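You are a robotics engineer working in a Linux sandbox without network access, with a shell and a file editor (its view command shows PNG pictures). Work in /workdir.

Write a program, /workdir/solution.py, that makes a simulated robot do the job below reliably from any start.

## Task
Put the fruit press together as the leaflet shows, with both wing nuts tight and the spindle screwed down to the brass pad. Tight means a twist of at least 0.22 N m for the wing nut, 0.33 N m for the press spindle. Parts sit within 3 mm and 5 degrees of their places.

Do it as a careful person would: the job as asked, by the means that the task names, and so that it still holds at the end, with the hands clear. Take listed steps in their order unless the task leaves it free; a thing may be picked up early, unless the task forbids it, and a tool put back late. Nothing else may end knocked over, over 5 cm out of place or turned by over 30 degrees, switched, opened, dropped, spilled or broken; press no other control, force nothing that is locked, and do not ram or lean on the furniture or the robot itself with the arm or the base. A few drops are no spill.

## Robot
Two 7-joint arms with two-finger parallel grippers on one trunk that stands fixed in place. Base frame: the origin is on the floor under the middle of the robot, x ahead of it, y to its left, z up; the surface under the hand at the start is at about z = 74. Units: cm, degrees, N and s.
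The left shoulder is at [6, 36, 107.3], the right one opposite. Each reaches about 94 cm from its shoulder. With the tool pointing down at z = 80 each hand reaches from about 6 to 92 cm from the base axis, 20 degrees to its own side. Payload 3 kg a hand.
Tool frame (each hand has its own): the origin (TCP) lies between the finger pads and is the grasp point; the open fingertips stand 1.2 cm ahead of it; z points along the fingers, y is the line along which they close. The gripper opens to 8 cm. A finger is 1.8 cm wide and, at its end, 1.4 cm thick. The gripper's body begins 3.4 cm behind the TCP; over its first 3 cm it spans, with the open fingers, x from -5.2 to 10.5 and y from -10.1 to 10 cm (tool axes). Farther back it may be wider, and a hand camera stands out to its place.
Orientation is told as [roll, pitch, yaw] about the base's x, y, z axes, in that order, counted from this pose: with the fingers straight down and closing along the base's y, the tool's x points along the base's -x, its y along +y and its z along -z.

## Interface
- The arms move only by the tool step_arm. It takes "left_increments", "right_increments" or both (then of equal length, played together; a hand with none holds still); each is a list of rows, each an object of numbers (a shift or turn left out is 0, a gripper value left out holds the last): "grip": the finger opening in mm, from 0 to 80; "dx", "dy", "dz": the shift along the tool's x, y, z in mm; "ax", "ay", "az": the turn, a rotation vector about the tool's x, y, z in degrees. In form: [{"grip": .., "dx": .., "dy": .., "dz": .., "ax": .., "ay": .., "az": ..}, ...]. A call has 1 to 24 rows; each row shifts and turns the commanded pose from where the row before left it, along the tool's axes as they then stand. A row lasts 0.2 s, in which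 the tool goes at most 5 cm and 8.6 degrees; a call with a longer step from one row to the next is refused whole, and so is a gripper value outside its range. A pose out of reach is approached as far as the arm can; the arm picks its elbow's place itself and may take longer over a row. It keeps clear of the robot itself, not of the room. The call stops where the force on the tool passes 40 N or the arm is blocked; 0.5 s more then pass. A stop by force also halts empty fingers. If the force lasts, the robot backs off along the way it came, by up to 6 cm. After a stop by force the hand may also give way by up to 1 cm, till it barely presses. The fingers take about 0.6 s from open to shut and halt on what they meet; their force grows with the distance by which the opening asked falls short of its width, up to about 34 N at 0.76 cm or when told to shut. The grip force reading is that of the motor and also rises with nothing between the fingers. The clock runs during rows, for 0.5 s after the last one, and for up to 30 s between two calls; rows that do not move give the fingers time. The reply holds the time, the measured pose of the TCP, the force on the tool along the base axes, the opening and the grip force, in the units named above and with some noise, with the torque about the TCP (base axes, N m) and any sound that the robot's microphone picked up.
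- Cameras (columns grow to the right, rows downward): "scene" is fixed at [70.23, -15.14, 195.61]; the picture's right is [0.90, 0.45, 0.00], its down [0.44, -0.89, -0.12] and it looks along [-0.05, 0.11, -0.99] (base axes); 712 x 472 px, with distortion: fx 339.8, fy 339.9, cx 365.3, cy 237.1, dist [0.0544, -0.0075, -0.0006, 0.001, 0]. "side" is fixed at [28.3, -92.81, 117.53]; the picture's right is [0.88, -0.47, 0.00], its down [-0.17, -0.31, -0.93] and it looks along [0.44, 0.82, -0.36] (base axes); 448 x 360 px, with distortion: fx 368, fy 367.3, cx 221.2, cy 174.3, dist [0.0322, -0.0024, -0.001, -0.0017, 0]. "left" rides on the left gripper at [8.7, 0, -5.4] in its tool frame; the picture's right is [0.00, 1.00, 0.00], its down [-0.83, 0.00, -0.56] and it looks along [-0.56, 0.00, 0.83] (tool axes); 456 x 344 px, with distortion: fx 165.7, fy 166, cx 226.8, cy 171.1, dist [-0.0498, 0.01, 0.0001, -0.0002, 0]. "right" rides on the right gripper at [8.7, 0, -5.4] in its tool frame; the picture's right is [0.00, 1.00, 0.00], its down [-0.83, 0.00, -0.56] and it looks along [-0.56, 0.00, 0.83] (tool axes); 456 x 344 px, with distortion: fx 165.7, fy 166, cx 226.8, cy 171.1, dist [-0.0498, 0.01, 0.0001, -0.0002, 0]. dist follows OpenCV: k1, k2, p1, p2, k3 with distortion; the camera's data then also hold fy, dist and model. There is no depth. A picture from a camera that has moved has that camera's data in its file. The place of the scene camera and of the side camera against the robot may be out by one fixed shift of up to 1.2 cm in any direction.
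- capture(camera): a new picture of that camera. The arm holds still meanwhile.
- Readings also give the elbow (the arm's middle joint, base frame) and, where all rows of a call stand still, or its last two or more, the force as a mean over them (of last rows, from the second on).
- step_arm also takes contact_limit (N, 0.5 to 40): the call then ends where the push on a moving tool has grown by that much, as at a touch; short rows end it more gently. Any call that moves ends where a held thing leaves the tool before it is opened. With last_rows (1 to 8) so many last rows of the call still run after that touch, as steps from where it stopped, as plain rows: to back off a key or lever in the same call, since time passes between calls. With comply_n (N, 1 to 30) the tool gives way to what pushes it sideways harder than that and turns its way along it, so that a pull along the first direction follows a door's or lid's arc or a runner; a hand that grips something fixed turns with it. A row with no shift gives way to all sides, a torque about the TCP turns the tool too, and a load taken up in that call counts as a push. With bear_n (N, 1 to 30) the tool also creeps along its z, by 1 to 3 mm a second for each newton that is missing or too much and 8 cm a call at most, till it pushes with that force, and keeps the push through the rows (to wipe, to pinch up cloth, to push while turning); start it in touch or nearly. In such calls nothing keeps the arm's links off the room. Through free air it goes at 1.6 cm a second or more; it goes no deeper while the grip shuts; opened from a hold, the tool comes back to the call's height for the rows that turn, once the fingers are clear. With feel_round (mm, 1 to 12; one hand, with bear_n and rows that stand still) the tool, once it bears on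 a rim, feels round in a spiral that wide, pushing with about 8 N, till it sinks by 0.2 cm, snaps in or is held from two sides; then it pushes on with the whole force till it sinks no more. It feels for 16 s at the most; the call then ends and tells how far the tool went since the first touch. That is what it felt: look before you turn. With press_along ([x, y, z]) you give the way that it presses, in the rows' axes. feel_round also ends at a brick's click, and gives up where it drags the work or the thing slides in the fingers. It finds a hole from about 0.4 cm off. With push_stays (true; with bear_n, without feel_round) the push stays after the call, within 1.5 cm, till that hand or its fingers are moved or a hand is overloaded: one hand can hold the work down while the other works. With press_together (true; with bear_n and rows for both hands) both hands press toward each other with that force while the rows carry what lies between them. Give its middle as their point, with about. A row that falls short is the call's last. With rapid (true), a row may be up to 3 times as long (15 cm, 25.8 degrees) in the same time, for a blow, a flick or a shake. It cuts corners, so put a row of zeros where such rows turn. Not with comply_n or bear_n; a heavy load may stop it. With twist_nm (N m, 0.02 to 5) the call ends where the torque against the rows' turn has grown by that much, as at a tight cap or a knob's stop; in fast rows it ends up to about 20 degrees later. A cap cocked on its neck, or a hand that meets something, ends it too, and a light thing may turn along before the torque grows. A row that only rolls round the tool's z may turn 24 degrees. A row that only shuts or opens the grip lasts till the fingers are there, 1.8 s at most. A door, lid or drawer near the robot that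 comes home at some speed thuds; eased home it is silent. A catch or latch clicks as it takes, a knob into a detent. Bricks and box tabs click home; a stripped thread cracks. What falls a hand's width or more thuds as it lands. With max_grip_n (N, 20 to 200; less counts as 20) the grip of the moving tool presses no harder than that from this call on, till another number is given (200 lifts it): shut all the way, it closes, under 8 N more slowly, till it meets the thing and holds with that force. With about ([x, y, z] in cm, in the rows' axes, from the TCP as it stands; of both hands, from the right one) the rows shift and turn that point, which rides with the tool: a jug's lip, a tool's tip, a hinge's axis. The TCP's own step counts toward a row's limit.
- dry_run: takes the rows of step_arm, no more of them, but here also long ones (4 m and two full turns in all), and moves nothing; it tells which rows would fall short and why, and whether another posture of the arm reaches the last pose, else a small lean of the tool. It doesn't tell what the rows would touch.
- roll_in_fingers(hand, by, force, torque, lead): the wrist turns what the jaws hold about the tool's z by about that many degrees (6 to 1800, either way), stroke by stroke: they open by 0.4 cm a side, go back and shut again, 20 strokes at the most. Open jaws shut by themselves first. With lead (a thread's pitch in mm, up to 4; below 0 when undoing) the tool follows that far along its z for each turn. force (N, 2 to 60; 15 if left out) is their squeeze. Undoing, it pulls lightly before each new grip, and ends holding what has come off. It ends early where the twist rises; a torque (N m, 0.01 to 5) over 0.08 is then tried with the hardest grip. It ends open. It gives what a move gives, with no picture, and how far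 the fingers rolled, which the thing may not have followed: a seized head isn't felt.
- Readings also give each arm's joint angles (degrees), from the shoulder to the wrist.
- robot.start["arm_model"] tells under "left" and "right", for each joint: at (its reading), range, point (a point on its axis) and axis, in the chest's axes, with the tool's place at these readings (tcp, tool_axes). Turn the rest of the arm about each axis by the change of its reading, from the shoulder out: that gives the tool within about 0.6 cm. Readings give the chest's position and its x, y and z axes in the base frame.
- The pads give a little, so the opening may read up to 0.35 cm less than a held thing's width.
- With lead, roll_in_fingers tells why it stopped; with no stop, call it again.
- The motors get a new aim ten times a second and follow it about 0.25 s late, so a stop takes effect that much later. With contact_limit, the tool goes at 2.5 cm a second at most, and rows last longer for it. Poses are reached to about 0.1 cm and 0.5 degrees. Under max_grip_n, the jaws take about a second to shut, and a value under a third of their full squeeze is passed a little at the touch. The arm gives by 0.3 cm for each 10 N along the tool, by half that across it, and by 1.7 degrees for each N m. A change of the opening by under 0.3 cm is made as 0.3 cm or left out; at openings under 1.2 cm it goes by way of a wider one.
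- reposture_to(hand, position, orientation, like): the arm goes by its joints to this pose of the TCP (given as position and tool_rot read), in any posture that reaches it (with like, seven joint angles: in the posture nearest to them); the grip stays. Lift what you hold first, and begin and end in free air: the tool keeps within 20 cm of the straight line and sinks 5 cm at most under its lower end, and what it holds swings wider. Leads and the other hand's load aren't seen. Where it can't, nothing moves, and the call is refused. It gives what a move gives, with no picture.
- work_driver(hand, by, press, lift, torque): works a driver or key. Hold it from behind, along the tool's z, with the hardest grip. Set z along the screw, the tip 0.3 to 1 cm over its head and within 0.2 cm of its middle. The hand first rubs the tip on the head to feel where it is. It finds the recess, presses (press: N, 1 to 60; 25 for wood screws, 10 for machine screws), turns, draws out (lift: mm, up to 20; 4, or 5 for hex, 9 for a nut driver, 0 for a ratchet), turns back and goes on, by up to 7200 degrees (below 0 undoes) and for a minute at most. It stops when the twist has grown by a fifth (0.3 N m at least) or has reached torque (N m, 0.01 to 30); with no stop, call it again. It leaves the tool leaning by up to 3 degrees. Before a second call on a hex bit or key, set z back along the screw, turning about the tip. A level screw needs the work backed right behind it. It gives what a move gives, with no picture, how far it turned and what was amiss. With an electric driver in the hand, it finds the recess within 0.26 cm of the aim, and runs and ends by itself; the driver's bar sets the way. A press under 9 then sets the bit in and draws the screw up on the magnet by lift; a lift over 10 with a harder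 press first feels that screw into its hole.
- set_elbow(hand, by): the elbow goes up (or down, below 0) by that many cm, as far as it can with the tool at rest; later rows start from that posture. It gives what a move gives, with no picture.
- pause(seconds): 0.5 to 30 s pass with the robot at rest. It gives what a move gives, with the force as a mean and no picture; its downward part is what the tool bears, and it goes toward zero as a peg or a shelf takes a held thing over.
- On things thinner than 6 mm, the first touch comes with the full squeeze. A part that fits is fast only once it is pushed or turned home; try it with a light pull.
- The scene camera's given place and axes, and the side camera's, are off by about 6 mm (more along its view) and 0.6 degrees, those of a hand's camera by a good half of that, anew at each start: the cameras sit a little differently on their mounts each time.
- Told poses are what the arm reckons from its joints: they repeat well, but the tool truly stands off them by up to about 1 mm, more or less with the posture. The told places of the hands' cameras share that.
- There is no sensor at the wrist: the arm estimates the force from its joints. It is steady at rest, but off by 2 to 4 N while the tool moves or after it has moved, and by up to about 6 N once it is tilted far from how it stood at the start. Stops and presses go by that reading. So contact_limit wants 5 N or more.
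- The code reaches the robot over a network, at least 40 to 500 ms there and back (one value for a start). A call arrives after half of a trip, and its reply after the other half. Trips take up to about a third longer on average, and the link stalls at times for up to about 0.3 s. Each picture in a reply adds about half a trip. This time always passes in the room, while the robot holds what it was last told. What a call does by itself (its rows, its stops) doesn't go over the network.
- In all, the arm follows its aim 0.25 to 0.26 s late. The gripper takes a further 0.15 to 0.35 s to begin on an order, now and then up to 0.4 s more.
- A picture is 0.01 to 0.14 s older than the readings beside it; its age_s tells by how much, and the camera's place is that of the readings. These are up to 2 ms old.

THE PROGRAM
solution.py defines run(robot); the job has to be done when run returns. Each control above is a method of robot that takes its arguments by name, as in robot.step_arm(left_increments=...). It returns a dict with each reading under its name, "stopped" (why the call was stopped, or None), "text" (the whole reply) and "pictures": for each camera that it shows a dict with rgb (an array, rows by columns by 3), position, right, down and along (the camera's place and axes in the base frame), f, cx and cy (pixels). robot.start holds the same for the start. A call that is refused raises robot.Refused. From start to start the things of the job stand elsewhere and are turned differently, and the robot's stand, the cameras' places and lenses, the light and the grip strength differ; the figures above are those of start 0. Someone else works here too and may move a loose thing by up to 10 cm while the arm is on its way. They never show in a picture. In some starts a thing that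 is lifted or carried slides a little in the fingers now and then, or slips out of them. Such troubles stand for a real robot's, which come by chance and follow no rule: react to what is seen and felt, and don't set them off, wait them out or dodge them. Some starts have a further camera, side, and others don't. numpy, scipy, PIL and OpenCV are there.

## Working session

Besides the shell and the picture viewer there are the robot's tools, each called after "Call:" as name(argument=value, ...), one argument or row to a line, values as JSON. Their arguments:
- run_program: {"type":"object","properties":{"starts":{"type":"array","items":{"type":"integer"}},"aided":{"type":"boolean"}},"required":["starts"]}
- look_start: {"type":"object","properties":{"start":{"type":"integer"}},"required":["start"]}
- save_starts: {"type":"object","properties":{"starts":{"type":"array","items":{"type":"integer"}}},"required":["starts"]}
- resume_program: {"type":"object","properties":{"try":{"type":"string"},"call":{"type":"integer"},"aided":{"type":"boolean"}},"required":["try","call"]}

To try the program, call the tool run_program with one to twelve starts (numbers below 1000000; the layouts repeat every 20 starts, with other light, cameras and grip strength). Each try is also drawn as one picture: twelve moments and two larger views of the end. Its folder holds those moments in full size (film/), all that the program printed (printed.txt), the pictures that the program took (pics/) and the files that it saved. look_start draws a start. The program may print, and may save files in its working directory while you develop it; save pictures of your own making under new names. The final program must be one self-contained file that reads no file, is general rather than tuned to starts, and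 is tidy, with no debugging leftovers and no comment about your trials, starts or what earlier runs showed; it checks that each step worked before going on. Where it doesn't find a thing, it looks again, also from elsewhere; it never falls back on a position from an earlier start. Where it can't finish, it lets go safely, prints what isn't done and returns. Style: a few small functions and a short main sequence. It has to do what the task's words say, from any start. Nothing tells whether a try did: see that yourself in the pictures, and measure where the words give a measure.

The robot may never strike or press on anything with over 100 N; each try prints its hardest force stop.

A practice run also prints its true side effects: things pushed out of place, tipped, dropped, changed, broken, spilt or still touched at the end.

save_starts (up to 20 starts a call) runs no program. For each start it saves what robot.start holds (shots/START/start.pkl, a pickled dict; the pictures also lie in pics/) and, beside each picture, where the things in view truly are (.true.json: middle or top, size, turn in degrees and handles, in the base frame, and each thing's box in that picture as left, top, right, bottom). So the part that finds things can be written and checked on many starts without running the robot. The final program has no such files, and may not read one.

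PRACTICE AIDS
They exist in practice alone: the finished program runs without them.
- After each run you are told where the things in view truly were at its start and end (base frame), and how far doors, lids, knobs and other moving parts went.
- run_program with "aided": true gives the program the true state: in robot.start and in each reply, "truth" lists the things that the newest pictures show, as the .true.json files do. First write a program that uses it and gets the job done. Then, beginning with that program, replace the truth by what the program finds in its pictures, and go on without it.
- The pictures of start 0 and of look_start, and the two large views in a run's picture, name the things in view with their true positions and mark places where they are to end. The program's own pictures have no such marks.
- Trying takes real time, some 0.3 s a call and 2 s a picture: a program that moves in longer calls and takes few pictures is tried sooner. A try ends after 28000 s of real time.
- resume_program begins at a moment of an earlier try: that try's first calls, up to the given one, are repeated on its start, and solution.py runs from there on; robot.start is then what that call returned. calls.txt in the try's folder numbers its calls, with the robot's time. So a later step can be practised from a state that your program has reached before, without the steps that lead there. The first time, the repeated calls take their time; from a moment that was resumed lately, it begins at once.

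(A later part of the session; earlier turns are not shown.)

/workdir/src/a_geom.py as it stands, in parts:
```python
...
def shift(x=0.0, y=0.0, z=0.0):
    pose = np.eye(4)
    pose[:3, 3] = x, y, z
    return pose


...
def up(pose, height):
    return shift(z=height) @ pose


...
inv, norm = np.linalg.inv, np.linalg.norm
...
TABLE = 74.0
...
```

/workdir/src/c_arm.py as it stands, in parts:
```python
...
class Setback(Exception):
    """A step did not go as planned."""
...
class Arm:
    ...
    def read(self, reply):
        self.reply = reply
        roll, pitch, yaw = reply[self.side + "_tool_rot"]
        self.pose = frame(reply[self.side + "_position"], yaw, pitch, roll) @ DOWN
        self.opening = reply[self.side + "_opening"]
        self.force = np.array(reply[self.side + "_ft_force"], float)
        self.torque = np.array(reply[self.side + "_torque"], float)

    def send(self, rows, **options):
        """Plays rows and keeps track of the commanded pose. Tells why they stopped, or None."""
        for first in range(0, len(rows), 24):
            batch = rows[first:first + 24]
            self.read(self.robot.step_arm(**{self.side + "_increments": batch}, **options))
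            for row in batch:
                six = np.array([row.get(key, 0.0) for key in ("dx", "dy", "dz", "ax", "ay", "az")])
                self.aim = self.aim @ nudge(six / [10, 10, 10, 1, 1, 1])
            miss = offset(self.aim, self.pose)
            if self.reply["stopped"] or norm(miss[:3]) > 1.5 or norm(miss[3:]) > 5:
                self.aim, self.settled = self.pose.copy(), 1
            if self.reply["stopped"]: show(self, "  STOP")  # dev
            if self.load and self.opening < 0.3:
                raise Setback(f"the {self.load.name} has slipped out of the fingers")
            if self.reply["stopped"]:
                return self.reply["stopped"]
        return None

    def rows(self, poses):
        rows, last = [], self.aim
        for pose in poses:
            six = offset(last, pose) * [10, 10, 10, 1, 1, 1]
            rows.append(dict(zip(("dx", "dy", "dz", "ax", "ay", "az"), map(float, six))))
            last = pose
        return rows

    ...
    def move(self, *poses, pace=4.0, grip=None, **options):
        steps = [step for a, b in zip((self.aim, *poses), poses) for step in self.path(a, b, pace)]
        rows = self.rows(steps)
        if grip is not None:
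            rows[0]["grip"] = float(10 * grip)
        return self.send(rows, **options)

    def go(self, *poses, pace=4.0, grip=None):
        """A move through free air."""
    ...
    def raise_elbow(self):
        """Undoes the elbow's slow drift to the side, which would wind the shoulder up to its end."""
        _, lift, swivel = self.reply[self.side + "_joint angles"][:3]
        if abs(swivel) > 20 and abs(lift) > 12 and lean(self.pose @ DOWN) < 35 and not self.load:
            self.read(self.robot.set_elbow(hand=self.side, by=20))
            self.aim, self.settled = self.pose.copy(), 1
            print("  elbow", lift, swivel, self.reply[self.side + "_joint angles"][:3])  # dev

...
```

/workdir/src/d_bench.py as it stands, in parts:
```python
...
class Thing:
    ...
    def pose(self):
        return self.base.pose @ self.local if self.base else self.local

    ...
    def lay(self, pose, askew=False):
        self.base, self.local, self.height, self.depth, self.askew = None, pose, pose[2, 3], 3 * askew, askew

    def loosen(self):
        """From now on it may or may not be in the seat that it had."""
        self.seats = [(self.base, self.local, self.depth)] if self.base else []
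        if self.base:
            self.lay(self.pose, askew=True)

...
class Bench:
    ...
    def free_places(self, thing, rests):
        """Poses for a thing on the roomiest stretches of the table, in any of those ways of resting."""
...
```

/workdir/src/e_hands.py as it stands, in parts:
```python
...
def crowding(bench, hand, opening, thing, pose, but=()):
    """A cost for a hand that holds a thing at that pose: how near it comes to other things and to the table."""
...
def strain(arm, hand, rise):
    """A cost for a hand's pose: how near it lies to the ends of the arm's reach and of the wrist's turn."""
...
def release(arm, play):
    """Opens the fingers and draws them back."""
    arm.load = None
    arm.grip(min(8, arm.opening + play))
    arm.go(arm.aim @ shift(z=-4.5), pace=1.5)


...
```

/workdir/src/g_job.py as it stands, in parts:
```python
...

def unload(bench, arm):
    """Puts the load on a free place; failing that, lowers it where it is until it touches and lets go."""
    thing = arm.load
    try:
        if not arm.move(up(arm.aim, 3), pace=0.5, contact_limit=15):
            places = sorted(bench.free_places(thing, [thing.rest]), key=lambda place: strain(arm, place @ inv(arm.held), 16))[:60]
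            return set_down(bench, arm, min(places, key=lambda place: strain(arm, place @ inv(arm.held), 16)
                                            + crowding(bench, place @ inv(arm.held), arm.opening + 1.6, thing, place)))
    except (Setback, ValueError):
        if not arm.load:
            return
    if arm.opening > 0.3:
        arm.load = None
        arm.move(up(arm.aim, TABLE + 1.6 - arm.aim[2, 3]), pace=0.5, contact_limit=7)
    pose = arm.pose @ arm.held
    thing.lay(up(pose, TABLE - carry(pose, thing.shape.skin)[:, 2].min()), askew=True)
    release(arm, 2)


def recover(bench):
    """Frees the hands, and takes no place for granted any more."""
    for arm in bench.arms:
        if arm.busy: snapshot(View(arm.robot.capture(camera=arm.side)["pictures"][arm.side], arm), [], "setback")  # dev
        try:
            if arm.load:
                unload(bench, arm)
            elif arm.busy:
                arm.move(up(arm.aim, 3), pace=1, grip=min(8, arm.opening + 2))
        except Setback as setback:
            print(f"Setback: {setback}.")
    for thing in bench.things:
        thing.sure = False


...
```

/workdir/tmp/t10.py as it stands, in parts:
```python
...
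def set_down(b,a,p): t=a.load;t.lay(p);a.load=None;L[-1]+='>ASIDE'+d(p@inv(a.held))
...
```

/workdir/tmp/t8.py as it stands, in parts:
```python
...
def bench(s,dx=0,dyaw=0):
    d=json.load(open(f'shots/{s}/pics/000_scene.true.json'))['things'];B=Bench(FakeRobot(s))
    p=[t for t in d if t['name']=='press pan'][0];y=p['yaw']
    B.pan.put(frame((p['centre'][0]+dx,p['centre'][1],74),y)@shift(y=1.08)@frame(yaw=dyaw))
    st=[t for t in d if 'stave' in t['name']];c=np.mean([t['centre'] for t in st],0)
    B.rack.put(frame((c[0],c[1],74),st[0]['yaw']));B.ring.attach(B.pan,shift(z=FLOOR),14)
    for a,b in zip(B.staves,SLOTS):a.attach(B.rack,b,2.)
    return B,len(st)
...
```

View /workdir/tmp/a.png

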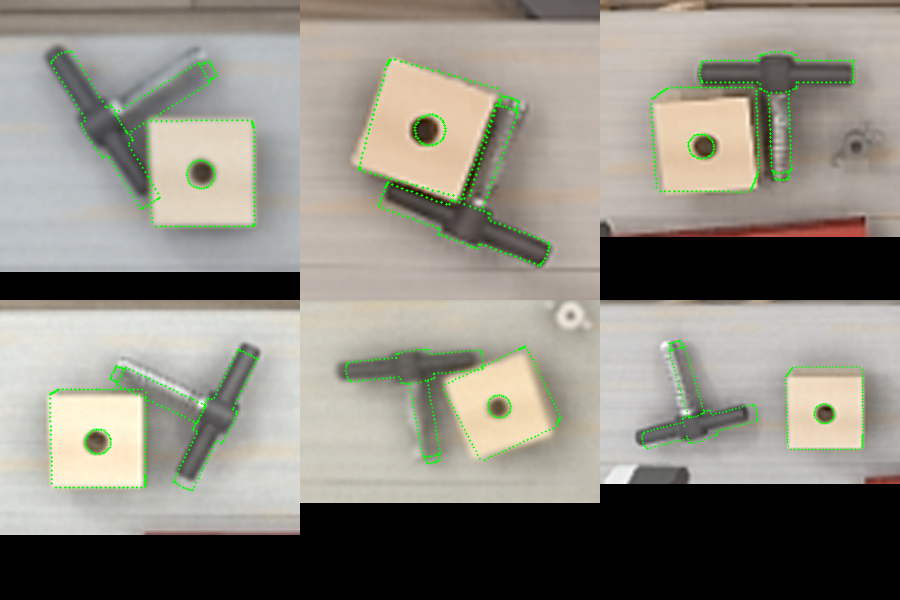

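```bash
cd /workdir; python3 - <<'E'
p='src/c_arm.py';s=open(p).read()
s=s.replace('''            batch = rows[first:first + 24]
            self.read(self.robot.step_arm(**{self.side + "_increments": batch}, **options))
''','''            batch, before = rows[first:first + 24], self.pose
            self.order(self.robot.step_arm, **{self.side + "_increments": batch}, **options)
''')
s=s.replace('''                raise Setback(f"the {self.load.name} has slipped out of the fingers")
''','''                thing, self.load = self.load, None
                thing.lose((before + self.pose)[:2, 3] / 2)
                raise Setback(f"the {thing.name} has slipped out of the fingers")
''')
s=s.replace('''    def send(self, rows''','''    def order(self, control, **arguments):
        try:
            self.read(control(**arguments))
        except self.robot.Refused as refusal:
            raise Setback(f"the {self.side} arm refused a move ({refusal})")

    def send(self, rows''')
s=s.replace('''self.read(self.robot.set_elbow(hand=self.side, by=20))''','''self.order(self.robot.set_elbow, hand=self.side, by=20)''')
open(p,'w').write(s)
p='src/d_bench.py';s=open(p).read()
s=s.replace('''    def loosen(self):''','''    def lose(self, spot):
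        self.lay(shift(*spot, TABLE) @ self.rest, askew=True)

    def loosen(self):''')
open(p,'w').write(s)
p='src/g_job.py';s=open(p).read()
old=s[s.index('def unload'):s.index('def recover')]
new='''def unload(bench, arm):
    """Puts the load on a free place; failing that, lowers it where it is until it touches and lets go."""
    def cost(place):
        return strain(arm, place @ inv(arm.held), 16) + crowding(bench, place @ inv(arm.held), arm.opening + 1.6, thing, place)

    thing = arm.load
    with contextlib.suppress(Setback):
        stuck = arm.move(up(arm.aim, 3), pace=0.5, contact_limit=15)
        place = min(bench.free_places(thing, [thing.rest]), key=cost, default=None)
        if not stuck and place is not None and cost(place) < np.inf:
            set_down(bench, arm, place)
    if arm.load:
        thing.lose(arm.pose[:2, 3])
        arm.load = None
        arm.move(up(arm.aim, TABLE + 1.6 - arm.aim[2, 3]), pace=0.5, contact_limit=7)
        release(arm, 2)


'''
s=s.replace(old,new)
open(p,'w').write(s)
E
./build.sh
```

```text
(no output)
```

Call:
run_program(
  starts=[40,47,49,51],
)

```text
start 40: the program ran to its end; ended at 1713 s after 1200 calls; force stops 0; side effects: none; picture: runs/031_start40/film.png
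truly, at the start (base frame, cm): press pan middle [72.9, 1.4, 82.9], turned -93.0 degrees; socket ring middle [85.6, 43.7, 75.0], turned 129.0 degrees; oak stave middle [58.5, 44.2, 79.6], turned -92.0 degrees; oak stave middle [58.3, 39.6, 79.6], turned -92.0 degrees; oak stave middle [58.1, 35.0, 79.6], turned -92.0 degrees; oak stave middle [57.9, 30.4, 79.6], turned -92.0 degrees; oak stave middle [57.8, 25.8, 79.6], turned -92.0 degrees; oak stave middle [57.6, 21.2, 79.6], turned -92.0 degrees; oak stave middle [64.5, 44.0, 79.6], turned -92.0 degrees; oak stave middle [64.3, 39.4, 79.6], turned -92.0 degrees; oak stave middle [64.1, 34.8, 79.6], turned -92.0 degrees; oak stave middle [63.9, 30.2, 79.6], turned -92.0 degrees; oak stave middle [63.7, 25.6, 79.6], turned -92.0 degrees; oak stave middle [63.6, 21.0, 79.6], turned -92.0 degrees; top hoop middle [89.1, -27.4, 74.7], turned 139.0 degrees; beech ram middle [79.2, -49.2, 79.4], turned -119.0 degrees
truly, at the end (base frame, cm): press pan middle [72.9, 1.4, 82.9], turned -93.0 degrees; socket ring middle [74.1, 1.4, 78.0], turned 87.0 degrees; oak stave middle [68.4, 3.4, 82.4], turned -108.0 degrees; oak stave middle [68.2, 0.2, 82.4], turned -78.0 degrees; oak stave middle [69.6, -2.5, 82.4], turned -49.0 degrees; oak stave middle [72.2, -4.3, 82.4], turned 162.0 degrees; oak stave middle [75.2, -4.5, 82.4], turned -168.0 degrees; oak stave middle [78.0, -3.1, 82.4], turned -138.0 degrees; oak stave middle [70.1, 5.9, 82.4], turned 42.0 degrees; oak stave middle [72.8, 7.3, 82.4], turned 12.0 degrees; oak stave middle [76.0, 7.2, 82.4], turned -18.0 degrees; oak stave middle [78.6, 5.5, 82.4], turned -49.0 degrees; oak stave middle [79.9, 2.7, 82.4], turned 101.0 degrees; oak stave middle [79.7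, -0.4, 82.4], turned -109.0 degrees; top hoop middle [74.1, 1.5, 86.9], turned 120.0 degrees; beech ram middle [74.1, 1.3, 82.4], turned -107.0 degrees
Setback with the ram: the ring is not where it was.
Setback with the ram: the ring is not where it was.
Setback with the pad: the right hand did not arrive (out of reach).
Setback: the right hand did not arrive (out of reach).
Setback with the pad: the pad is not where it was.
Setback with the spindle: the spindle is not where it was.
Setback with the spindle: the spindle is not where it was.
Setback with the spindle: the spindle is not where it was.
Setback with the spindle: the spindle is not where it was.
Setback with the spindle: the spindle is not where it was.
Setback with the spindle: the spindle is not where it was.
Setback with the spindle: the spindle is not where it was.
Setback with the spindle: the spindle is not where it was.
Not done: the spindle and all that follows.

start 47: the program ran to its end; ended at 2365 s after 1531 calls; force stops 0; side effects: none; picture: runs/031_start47/film.png
truly, at the start (base frame, cm): press pan middle [57.5, 6.1, 82.9], turned 84.0 degrees; socket ring middle [60.8, 36.4, 75.0], turned 32.0 degrees; oak stave middle [38.2, 49.6, 79.6], turned -94.0 degrees; oak stave middle [37.8, 45.0, 79.6], turned -94.0 degrees; oak stave middle [37.5, 40.4, 79.6], turned -94.0 degrees; oak stave middle [37.2, 35.8, 79.6], turned -94.0 degrees; oak stave middle [36.9, 31.2, 79.6], turned -94.0 degrees; oak stave middle [36.5, 26.6, 79.6], turned -94.0 degrees; oak stave middle [44.2, 49.1, 79.6], turned -94.0 degrees; oak stave middle [43.8, 44.6, 79.6], turned -94.0 degrees; oak stave middle [43.5, 40.0, 79.6], turned -94.0 degrees; oak stave middle [43.2, 35.4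, 79.6], turned -94.0 degrees; oak stave middle [42.8, 30.8, 79.6], turned -94.0 degrees; oak stave middle [42.5, 26.2, 79.6], turned -94.0 degrees; top hoop middle [62.0, -17.0, 74.7], turned -90.0 degrees; beech ram middle [74.0, -40.9, 79.4], turned 91.0 degrees
truly, at the end (base frame, cm): press pan middle [57.5, 6.1, 82.9], turned 84.0 degrees; socket ring middle [56.4, 6.3, 78.0], turned -96.0 degrees; oak stave middle [50.8, 8.4, 82.4], turned -111.0 degrees; oak stave middle [50.5, 5.4, 82.4], turned -81.0 degrees; oak stave middle [51.7, 2.5, 82.4], turned -51.0 degrees; oak stave middle [54.2, 0.7, 82.4], turned 159.0 degrees; oak stave middle [57.3, 0.4, 82.4], turned 8.0 degrees; oak stave middle [60.1, 1.6, 82.4], turned 39.0 degrees; oak stave middle [52.6, 11.0, 82.4], turned 39.0 degrees; oak stave middle [55.5, 12.2, 82.4], turned 9.0 degrees; oak stave middle [58.5, 11.8, 82.4], turned -21.0 degrees; oak stave middle [61.0, 10.1, 82.4], turned -51.0 degrees; oak stave middle [62.3, 7.2, 82.4], turned -81.0 degrees; oak stave middle [62.0, 4.1, 82.4], turned -111.0 degrees; top hoop middle [56.4, 6.3, 86.9], turned -66.0 degrees; beech ram middle [56.4, 6.3, 82.4], turned 175.0 degrees
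Setback with the check of the left camera: the views of the ring do not agree.
Setback with the staves: the stave does not go in.
Setback with the wing nuts: the nut has slipped out of the fingers.
Setback with the wing nuts: the pan is not to be seen in its place.
Setback with the wing nuts: the pan is not to be seen in its place.
Setback with the wing nuts: the pan is not to be seen in its place.
Setback with the wing nuts: the pan is not to be seen in its place.
Setback with the wing nuts: the pan is not to be seen in its place.
Setback with the wing nuts: the pan is not to be seen in its place.
Setback with the wing nuts: the pan is not to be seen in its place.
Not done: the wing nuts and all that follows.

start 49: the program ran to its end; ended at 1564 s after 1151 calls; force stops 2, the hardest at 40 N; side effects: none; picture: runs/031_start49/film.png
truly, at the start (base frame, cm): press pan middle [67.9, -10.2, 82.9], turned -86.0 degrees; socket ring middle [75.6, 22.9, 75.0], turned 104.0 degrees; oak stave middle [49.7, 38.0, 79.6], turned -94.0 degrees; oak stave middle [49.4, 33.4, 79.6], turned -94.0 degrees; oak stave middle [49.1, 28.8, 79.6], turned -94.0 degrees; oak stave middle [48.8, 24.2, 79.6], turned -94.0 degrees; oak stave middle [48.5, 19.6, 79.6], turned -94.0 degrees; oak stave middle [48.2, 15.0, 79.6], turned -94.0 degrees; oak stave middle [55.7, 37.6, 79.6], turned -94.0 degrees; oak stave middle [55.4, 33.0, 79.6], turned -94.0 degrees; oak stave middle [55.1, 28.4, 79.6], turned -94.0 degrees; oak stave middle [54.8, 23.8, 79.6], turned -94.0 degrees; oak stave middle [54.5, 19.2, 79.6], turned -94.0 degrees; oak stave middle [54.2, 14.6, 79.6], turned -94.0 degrees; top hoop middle [70.4, -31.9, 74.7], turned 180.0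 degrees; beech ram middle [79.0, -51.5, 79.4], turned -48.0 degrees
truly, at the end (base frame, cm): press pan middle [68.0, -10.1, 82.9], turned -85.0 degrees; socket ring middle [69.2, -10.0, 78.0], turned 95.0 degrees; oak stave middle [64.7, -6.2, 82.4], turned 49.0 degrees; oak stave middle [67.2, -4.4, 82.4], turned 20.0 degrees; oak stave middle [70.3, -4.2, 82.4], turned -10.0 degrees; oak stave middle [73.1, -5.5, 82.4], turned -40.0 degrees; oak stave middle [74.9, -8.1, 82.4], turned -71.0 degrees; oak stave middle [75.1, -11.1, 82.4], turned -100.0 degrees; oak stave middle [63.3, -9.0, 82.4], turned -100.0 degrees; oak stave middle [63.6, -12.0, 82.4], turned -71.0 degrees; oak stave middle [65.3, -14.6, 82.4], turned -40.0 degrees; oak stave middle [68.2, -15.9, 82.4], turned 169.0 degrees; oak stave middle [71.2, -15.7, 82.4], turned -160.0 degrees; oak stave middle [73.8, -13.9, 82.4], turned -130.0 degrees; top hoop middle [69.1, -10.0, 86.9], turned -146.0 degrees; beech ram middle [69.2, -10.2, 82.4], turned -27.0 degrees
Setback with the check of the left camera: the views of the ring do not agree.
Setback with the pad: the pad does not go in.
Setback with the spindle: the spindle is not where it was.
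Setback with the spindle: the spindle is not where it was.
Setback with the spindle: the spindle is not where it was.
Setback with the spindle: the spindle is not where it was.
Setback with the spindle: the spindle is not where it was.
Setback with the spindle: the spindle is not where it was.
Setback with the spindle: the spindle is not where it was.
Setback with the spindle: the spindle is not where it was.
Not done: the spindle and all that follows.

start 51: the program ran to its end; ended at 1574 s after 961 calls; force stops 0; side effects: none; picture: runs/031_start51/film.png
truly, at the start (base frame, cm): press pan middle [59.8, -4.1, 82.9], turned 95.0 degrees; socket ring middle [65.0, 30.0, 75.0], turned 177.0 degrees; oak stave middle [44.4, 38.0, 79.6], turned -90.0 degrees; oak stave middle [44.4, 33.4, 79.6], turned -90.0 degrees; oak stave middle [44.4, 28.8, 79.6], turned -90.0 degrees; oak stave middle [44.5, 24.2, 79.6], turned -90.0 degrees; oak stave middle [44.5, 19.6, 79.6], turned -90.0 degrees; oak stave middle [44.5, 15.0, 79.6], turned -90.0 degrees; oak stave middle [50.4, 38.0, 79.6], turned -90.0 degrees; oak stave middle [50.4, 33.4, 79.6], turned -90.0 degrees; oak stave middle [50.4, 28.8, 79.6], turned -90.0 degrees; oak stave middle [50.5, 24.2, 79.6], turned -90.0 degrees; oak stave middle [50.5, 19.6, 79.6], turned -90.0 degrees; oak stave middle [50.5, 15.0, 79.6], turned -90.0 degrees; top hoop middle [67.0, -27.0, 74.7], turned -90.0 degrees; beech ram middle [65.0, -41.4, 79.4], turned -99.0 degrees
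truly, at the end (base frame, cm): press pan middle [59.8, -4.1, 82.9], turned 95.0 degrees; socket ring middle [58.6, -4.2, 78.0], turned 95.0 degrees; oak stave middle [52.7, -3.1, 82.4], turned -100.0 degrees; oak stave middle [56.6, 1.5, 82.4], turned 20.0 degrees; oak stave middle [54.8, -8.8, 82.4], turned -40.0 degrees; oak stave middle [62.4, 0.5, 82.4], turned -40.0 degrees; oak stave middle [64.3, -2.1, 82.4], turned -70.0 degrees; oak stave middle [64.5, -5.2, 82.4], turned -100.0 degrees; oak stave middle [54.0, -0.3, 82.4], turned 50.0 degrees; oak stave middle [53.0, -6.2, 82.4], turned -70.0 degrees; oak stave middle [59.6, 1.8, 82.4], turned -10.0 degrees; oak stave middle [57.5, -10.1, 82.4], turned -10.0 degrees; oak stave middle [60.7, -9.8, 82.4], turned 20.0 degrees; oak stave middle [63.2, -8.0, 82.4], turned -130.0 degrees; top hoop middle [58.7, -4.1, 86.9], turned -39.0 degrees; beech ram middle [58.7, -4.1, 82.4], turned -94.0 degrees
Setback with the staves: the stave does not go in.
Setback with the hoop: the hoop is not where it was.
Setback with the wing nuts: the nut does not lie in the fingers as it did.
Setback with picking up the nut: no way to pick up the fallen nut.
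Setback with picking up the nut: no way to pick up the fallen nut.
Setback with picking up the nut: the right hand did not arrive (out of reach).
Setback with picking up the nut: the right hand did not arrive (out of reach).
Setback with picking up the nut: the right hand did not arrive (out of reach).
Setback with picking up the nut: the right hand did not arrive (out of reach).
Setback with picking up the nut: the right hand did not arrive (out of reach).
Setback with picking up the nut: the right hand did not arrive (out of reach).
Not done: picking up the nut and all that follows.
```

```bash
cd /workdir; grep -n "#####\|Setback" runs/031_start40/log.txt | tr '\n' ' ' | sed 's/#####//g' | cut -c1-1500; echo; awk '/##### seat_hoop/{f=1} f' runs/031_start40/log.txt | grep -v "cand\|^=== \|^    \[s" | cut -c1-190 | head -120
```

```text
1: survey 15: calibrate 21: calibrate 26: seat_ring 55: seat_stave 87: seat_stave 119: seat_stave 136: seat_stave 168: seat_stave 184: seat_stave 201: seat_stave 217: seat_stave 233: seat_stave 249: seat_stave 265: seat_stave 281: seat_stave 301: seat_hoop 320: seat_ram 334:Setback with the ram: the ring is not where it was. 338: seat_ram 362:Setback with the ram: the ring is not where it was. 366: seat_ram 394: seat_pad 431:Setback with the pad: the right hand did not arrive (out of reach). 452:Setback: the right hand did not arrive (out of reach). 453: retrieve 484: seat_pad 495:Setback with the pad: the pad is not where it was. 497: seat_pad 526: seat_bar 550: fasten_nut 581: fasten_nut 616: stand_spindle 636:Setback with the spindle: the spindle is not where it was. 638: stand_spindle 651:Setback with the spindle: the spindle is not where it was. 653: stand_spindle 664:Setback with the spindle: the spindle is not where it was. 666: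 stand_spindle 676:Setback with the spindle: the spindle is not where it was. 678: stand_spindle 688:Setback with the spindle: the spindle is not where it was. 690: stand_spindle 701:Setback with the spindle: the spindle is not where it was. 703: stand_spindle 714:Setback with the spindle: the spindle is not where it was. 716: stand_spindle 727:Setback with the spindle: the spindle is not where it was. 

##### seat_hoop
  elbow 40.6 29.0 [11.1, 38.6, 20.5]
spot hoop [ 88.   -27.33  74.     0.     0.     0.  ] 0.94
  sight hoop [ 1.01  0.03 -0.12  0.    0.    0.  ] 0.94
choose hoop 0.25 [ 82.91 -27.3   75.33   0.     0.    90.  ] [68.07  3.2  87.76  0.    0.   72.39]
  sight hoop [ 0.02 -0.06  0.03  0.    0.    0.  ] 0.95
  sight hoop [ 0.    0.04 -0.02  0.    0.    0.  ] 0.93
  shut t=671.6 [ 83.   -27.38  75.34  -0.1    0.1   90.1 ] F [-0.2 -1.2  0.1] T [ 0.15 -0.01  0.01] open 2.11 37.3  
  held [ 0.06  0.08  0.06  0.03 -0.11  0.06] 0.95 [ 0.06  0.08  0.08  0.14 -0.16  0.  ] 0.95
  sight ring [ 0.09 -0.08 -0.05  0.    0.   -0.38] 0.67
  held [-0.   -0.03 -0.    0.04  0.05 -0.  ] 0.95 [-0.   -0.03 -0.    0.04  0.06 -0.  ] 0.95
  sight ring [ 0.03 -0.03  0.12  0.    0.   -0.18] 0.65
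  miss [ 0.   -0.04 -0.13 -0.04 -0.06  0.11]
  lowered, -0.31 left t=684.9 [68.27  3.35 87.57 -0.2   0.1  72.1 ] F [-0.3 -0.7  1.8] T [0.33 0.01 0.02] open 2.11 37.2  
  stands [ 0.03  0.02 -0.3   0.09 -0.22  0.  ] 0.95
##### seat_ram
spot ram [ 78.67 -48.67  74.     0.     0.     0.  ] 0.85
  sight ram [ 0.46 -0.49 -0.07  0.    0.    0.  ] 0.88
choose ram 1.02 [ 79.13 -49.15  84.12   0.   -15.    30.  ] [ 74.01   1.47  87.17   0.   -15.    41.83]
  sight ram [ 0.02 -0.08 -0.    0.    0.    0.  ] 0.92
  sight ram [ 0.    0.06 -0.07  0.    0.    0.  ] 0.96
  shut t=711.0 [ 79.18 -49.2   84.     0.   -14.9   29.9 ] F [-1.3 -2.4  0.7] T [0.38 0.16 0.05] open 3.72 37.1  
  held [-0.13  0.04  0.01  0.07 -0.07 -0.04] 0.9 [-0.16  0.04  0.03  0.1   0.13 -0.03] 0.91
  sight ring [-0.05 -0.   -0.02  0.    0.   -0.26] 0.68
  held [ 0.02  0.    0.02  0.05  0.05 -0.03] 0.9 [-0.01  0.    0.04  0.05  0.25 -0.01] 0.89
  sight ring [ 0.02  0.03 -0.03  0.    0.    0.26] 0.47
Setback with the ram: the ring is not where it was.
  held [ 0.   -0.01  0.02 -0.02 -0.06  0.01] 0.9 [-0.01 -0.01  0.03 -0.02 -0.02  0.01] 0.9
  set down, -0.18 left t=734.4 [ 79.94 -16.09  84.     0.   -14.9   60.2 ] F [-0.4 -0.9  2.1] T [ 0.25  0.02 -0.06] open 3.72 36.8  
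##### seat_ram
  elbow 53.3 20.6 [21.7, 51.7, 8.9]
spot pan [74.04  0.95 74.    0.    0.    0.  ] 0.56
  sight pan [ 0.1   0.25 -0.08  0.    0.   -0.13] 0.65
spot ram [ 79.32 -16.01  74.     0.     0.     0.  ] 0.86
  sight ram [ 0.47 -0.29 -0.07  0.    0.    0.  ] 0.92
choose ram 1.02 [ 79.88 -16.02  84.12   0.   -15.    60.  ] [ 73.96   1.43  87.06   0.   -15.    41.44]
  elbow 45.4 26.4 [-1.6, 44.0, 19.9]
  sight ram [ 0.03 -0.07 -0.01  0.    0.   -0.  ] 0.82
  sight ram [ 0.01  0.03 -0.04  0.    0.   -0.  ] 0.84
  shut t=784.0 [ 79.88 -15.98  84.11  -0.   -15.1   60.2 ] F [-1.5 -2.4  0.3] T [ 0.22 -0.02 -0.02] open 3.72 37.2  
  held [-0.05  0.06  0.06  0.05 -0.05 -0.03] 0.87 [-0.1   0.06  0.09  0.1   0.21 -0.02] 0.88
  sight ring [ 0.   -0.03  0.1   0.    0.    0.31] 0.69
  held [-0.06  0.01  0.01  0.07  0.08 -0.04] 0.93 [-0.09  0.01  0.04  0.09  0.33 -0.03] 0.93
  sight ring [ 0.02  0.01 -0.04  0.    0.    0.13] 0.58
  miss [-0.03 -0.01  0.08 -0.01  0.14 -0.09]
  held [ 0.04 -0.01 -0.02 -0.02  0.22  0.01] 0.89 [ 0.03 -0.01 -0.01 -0.03  0.35  0.01] 0.87
  lowered, 2.57 left t=801.0 [ 73.88   1.34  89.77   0.1  -15.4   41.9 ] F [-0.7 -1.6 -1.8] T [ 0.3  -0.15  0.05] open 3.72 37.2  
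  held [-0.   -0.   -0.02 -0.01  0.02  0.01] 0.95 [ 0.01 -0.   -0.03 -0.01  0.02  0.  ] 0.92
  sight ring [-0.04  0.   -0.07  0.    0.    0.16] 0.49
Setback with the ram: the ring is not where it was.
  held [-0.05 -0.    0.03  0.02 -0.19 -0.01] 0.91 [-0.04 -0.    0.03  0.03 -0.25 -0.01] 0.9
  set down, -0.14 left t=815.6 [ 79.92 -16.07  84.12   0.2  -15.1   60.  ] F [-1.3 -1.8 -0.3] T [ 0.28 -0.09 -0.13] open 3.72 36.8  
##### seat_ram
spot pan [74.    0.97 74.    0.    0.    0.  ] 0.57
  sight pan [ 0.11  0.27 -0.18  0.    0.   -4.31] 0.63
  elbow -52.2 -29.1 [-12.1, -46.4, -7.3]
spot ram [ 79.32 -16.34  74.     0.     0.     0.  ] 0.86
  sight ram [ 0.64  0.06 -0.07  0.    0.    0.  ] 0.89
choose ram 1.02 [ 79.85 -15.97  84.12   0.   -15.    60.  ] [ 73.98   1.45  87.04   0.   -15.    41.57]
  elbow 46.9 32.6 [6.9, 42.2, 8.5]
  sight ram [-0.   -0.1  -0.02  0.    0.   -0.  ] 0.86
  sight ram [ 0.04  0.05 -0.05  0.    0.   -0.  ] 0.91
  shut t=862.0 [ 79.89 -15.99  84.02  -0.   -14.8   60.1 ] F [-1.3 -1.  -0.2] T [ 0.12 -0.01 -0.17] open 3.72 37.2  
  held [ 0.03  0.05  0.04  0.06  0.06 -0.03] 0.92 [-0.02  0.06  0.07  0.09  0.37 -0.02] 0.9
  sight ring [-0.04 -0.    0.11  0.    0.    0.08] 0.7
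  held [-0.02  0.02  0.03  0.05  0.04 -0.03] 0.94 [-0.06  0.02  0.05  0.06  0.27 -0.02] 0.95
  sight ring [ 0.03  0.02 -0.02  0.    0.   -0.04] 0.5
  miss [ 0.06 -0.06 -0.05 -0.2   0.12  0.21]
  held [ 0.02  0.02  0.01  0.02  0.21 -0.01] 0.89 [-0.01  0.02  0.03  0.03  0.43 -0.01] 0.89
  lowered, 2.48 left t=879.1 [ 74.03   1.38  89.66   0.2  -15.    41.3 ] F [-1.3 -1.4 -1.2] T [ 0.3  -0.09  0.13] open 3.72 37.3  
  held [-0.01 -0.02 -0.02 -0.05  0.07  0.03] 0.91 [-0.   -0.02 -0.03 -0.09  0.14  0.02] 0.91
  sight ring [-0.02 -0.01 -0.05  0.    0.    0.5 ] 0.5
  miss [ 0.    0.04  0.07  0.06  0.12 -0.84]
  lowered, -0.06 left t=885.0 [ 74.04   1.46  87.05   0.   -15.1   41.9 ] F [-0.5 -0.5  4.3] T [ 0.13  0.09 -0.06] open 3.72 37.1  
  stands [-0.01  0.02 -0.05 -0.34  0.23 -0.  ] 1.0
##### seat_pad
spot pad [ 58.67 -14.33  74.     0.     0.     0.  ] 1.0
  sight pad [0.17 0.09 0.   0.   0.   0.  ] 0.88
choose pad 0.68 [ 58.83 -14.24  76.2    0.     0.    60.  ] [73.97  1.42 89.2   0.    0.   72.12]
  sight pad [-0.13 -0.14 -0.    0.    0.    0.  ] 1.0
  sight pad [-0.03  0.   -0.02  0.    0.    0.  ] 0.88
  shut t=910.0 [ 58.65 -14.37  76.1    0.1    0.    60.1 ] F [-0.4 -1.1  0. ] T [0.21 0.2  0.08] open 2.26 37.2  
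  held [ 0.03  0.    0.01 -0.    0.01 -0.  ] 0.72 [ 0.16  0.    0.02 -0.01 -3.49 -0.  ] 0.78
  sight ram [ 0.01 -0.    0.07  0.    0.    0.  ] 0.83
  held [-0.08  0.   -0.   -0.   -0.    0.  ] 0.56 [ 0.96 -0.   -0.43 -0.01 -4.82 -0.  ] 0.81
  sight ram [ 0.   -0.05 -0.01  0.    0.    0.  ] 0.8
  miss [-0.36 -0.58  0.42  4.4  -2.41 -0.13]
  held [-0.05 -0.   -0.01  0.   -0.   -0.  ] 0.43 [ 0.98  0.   -0.63 -0.01 -2.87 -0.  ] 0.62
  sight ram [0.05 0.08 0.   0.   0.   0.  ] 0.76
  miss [-0.47 -0.74  0.8   2.68 -1.74  0.19]
clock: 921.7
left_position: [34.14, 46.09, 105.07]
left_tool_rot: [-0.1, -0.1, 0.1]
left_ft_force: [-0.1, 1.3, 0.4]
left_torque: [-0.17, -0.07, -0.15]
left_opening: 2.23
left_finger_force: 0.0
left_joint angles: [-12.1, -46.5, -7.4, 162.0, -5.9, 64.2, -14.6]
left_elbow: [-11.09, 33.4, 135.01]
right_position: [74.57, 2.96, 89.89]
right_tool_rot: [-0.3, 6.5, 72.4]
right_ft_force: [2.8, -2.7, 10.3]
right_torque: [0.51, -0.18, -0.01]
right_opening: 2.26
right_finger_force: 36.9
right_joint angles: [29.6, 74.2, 5.0, 23.4, -9.3, 87.3, -40.5]
right_elbow: [34.0, -19.31, 108.01]
right hand out of reac [ 0.35 -0.06 -0.82  0.4  -1.19 -0.17]
Setback with the pad: the right hand did not arrive (out of reach).
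  STOP t=926.2 [74.47  3.06 89.88 -0.    6.7  72.5 ] F [-0.1 -1.8  0.5] T [ 0.15 -0.06 -0.03] open 2.26 37.5 stopped in row 8 (right hand): the force on the tool changed 
clock: 928.5
left_position: [34.16, 46.08, 105.06]
left_tool_rot: [-0.1, -0.1, 0.1]
left_ft_force: [-1.3, 1.1, -0.5]
left_torque: [-0.17, -0.19, -0.08]
left_opening: 2.23
left_finger_force: 0.1
left_joint angles: [-12.1, -46.5, -7.4, 162.0, -5.9, 64.2, -14.6]
left_elbow: [-11.09, 33.4, 135.01]
right_position: [74.36, 3.09, 90.69]
```

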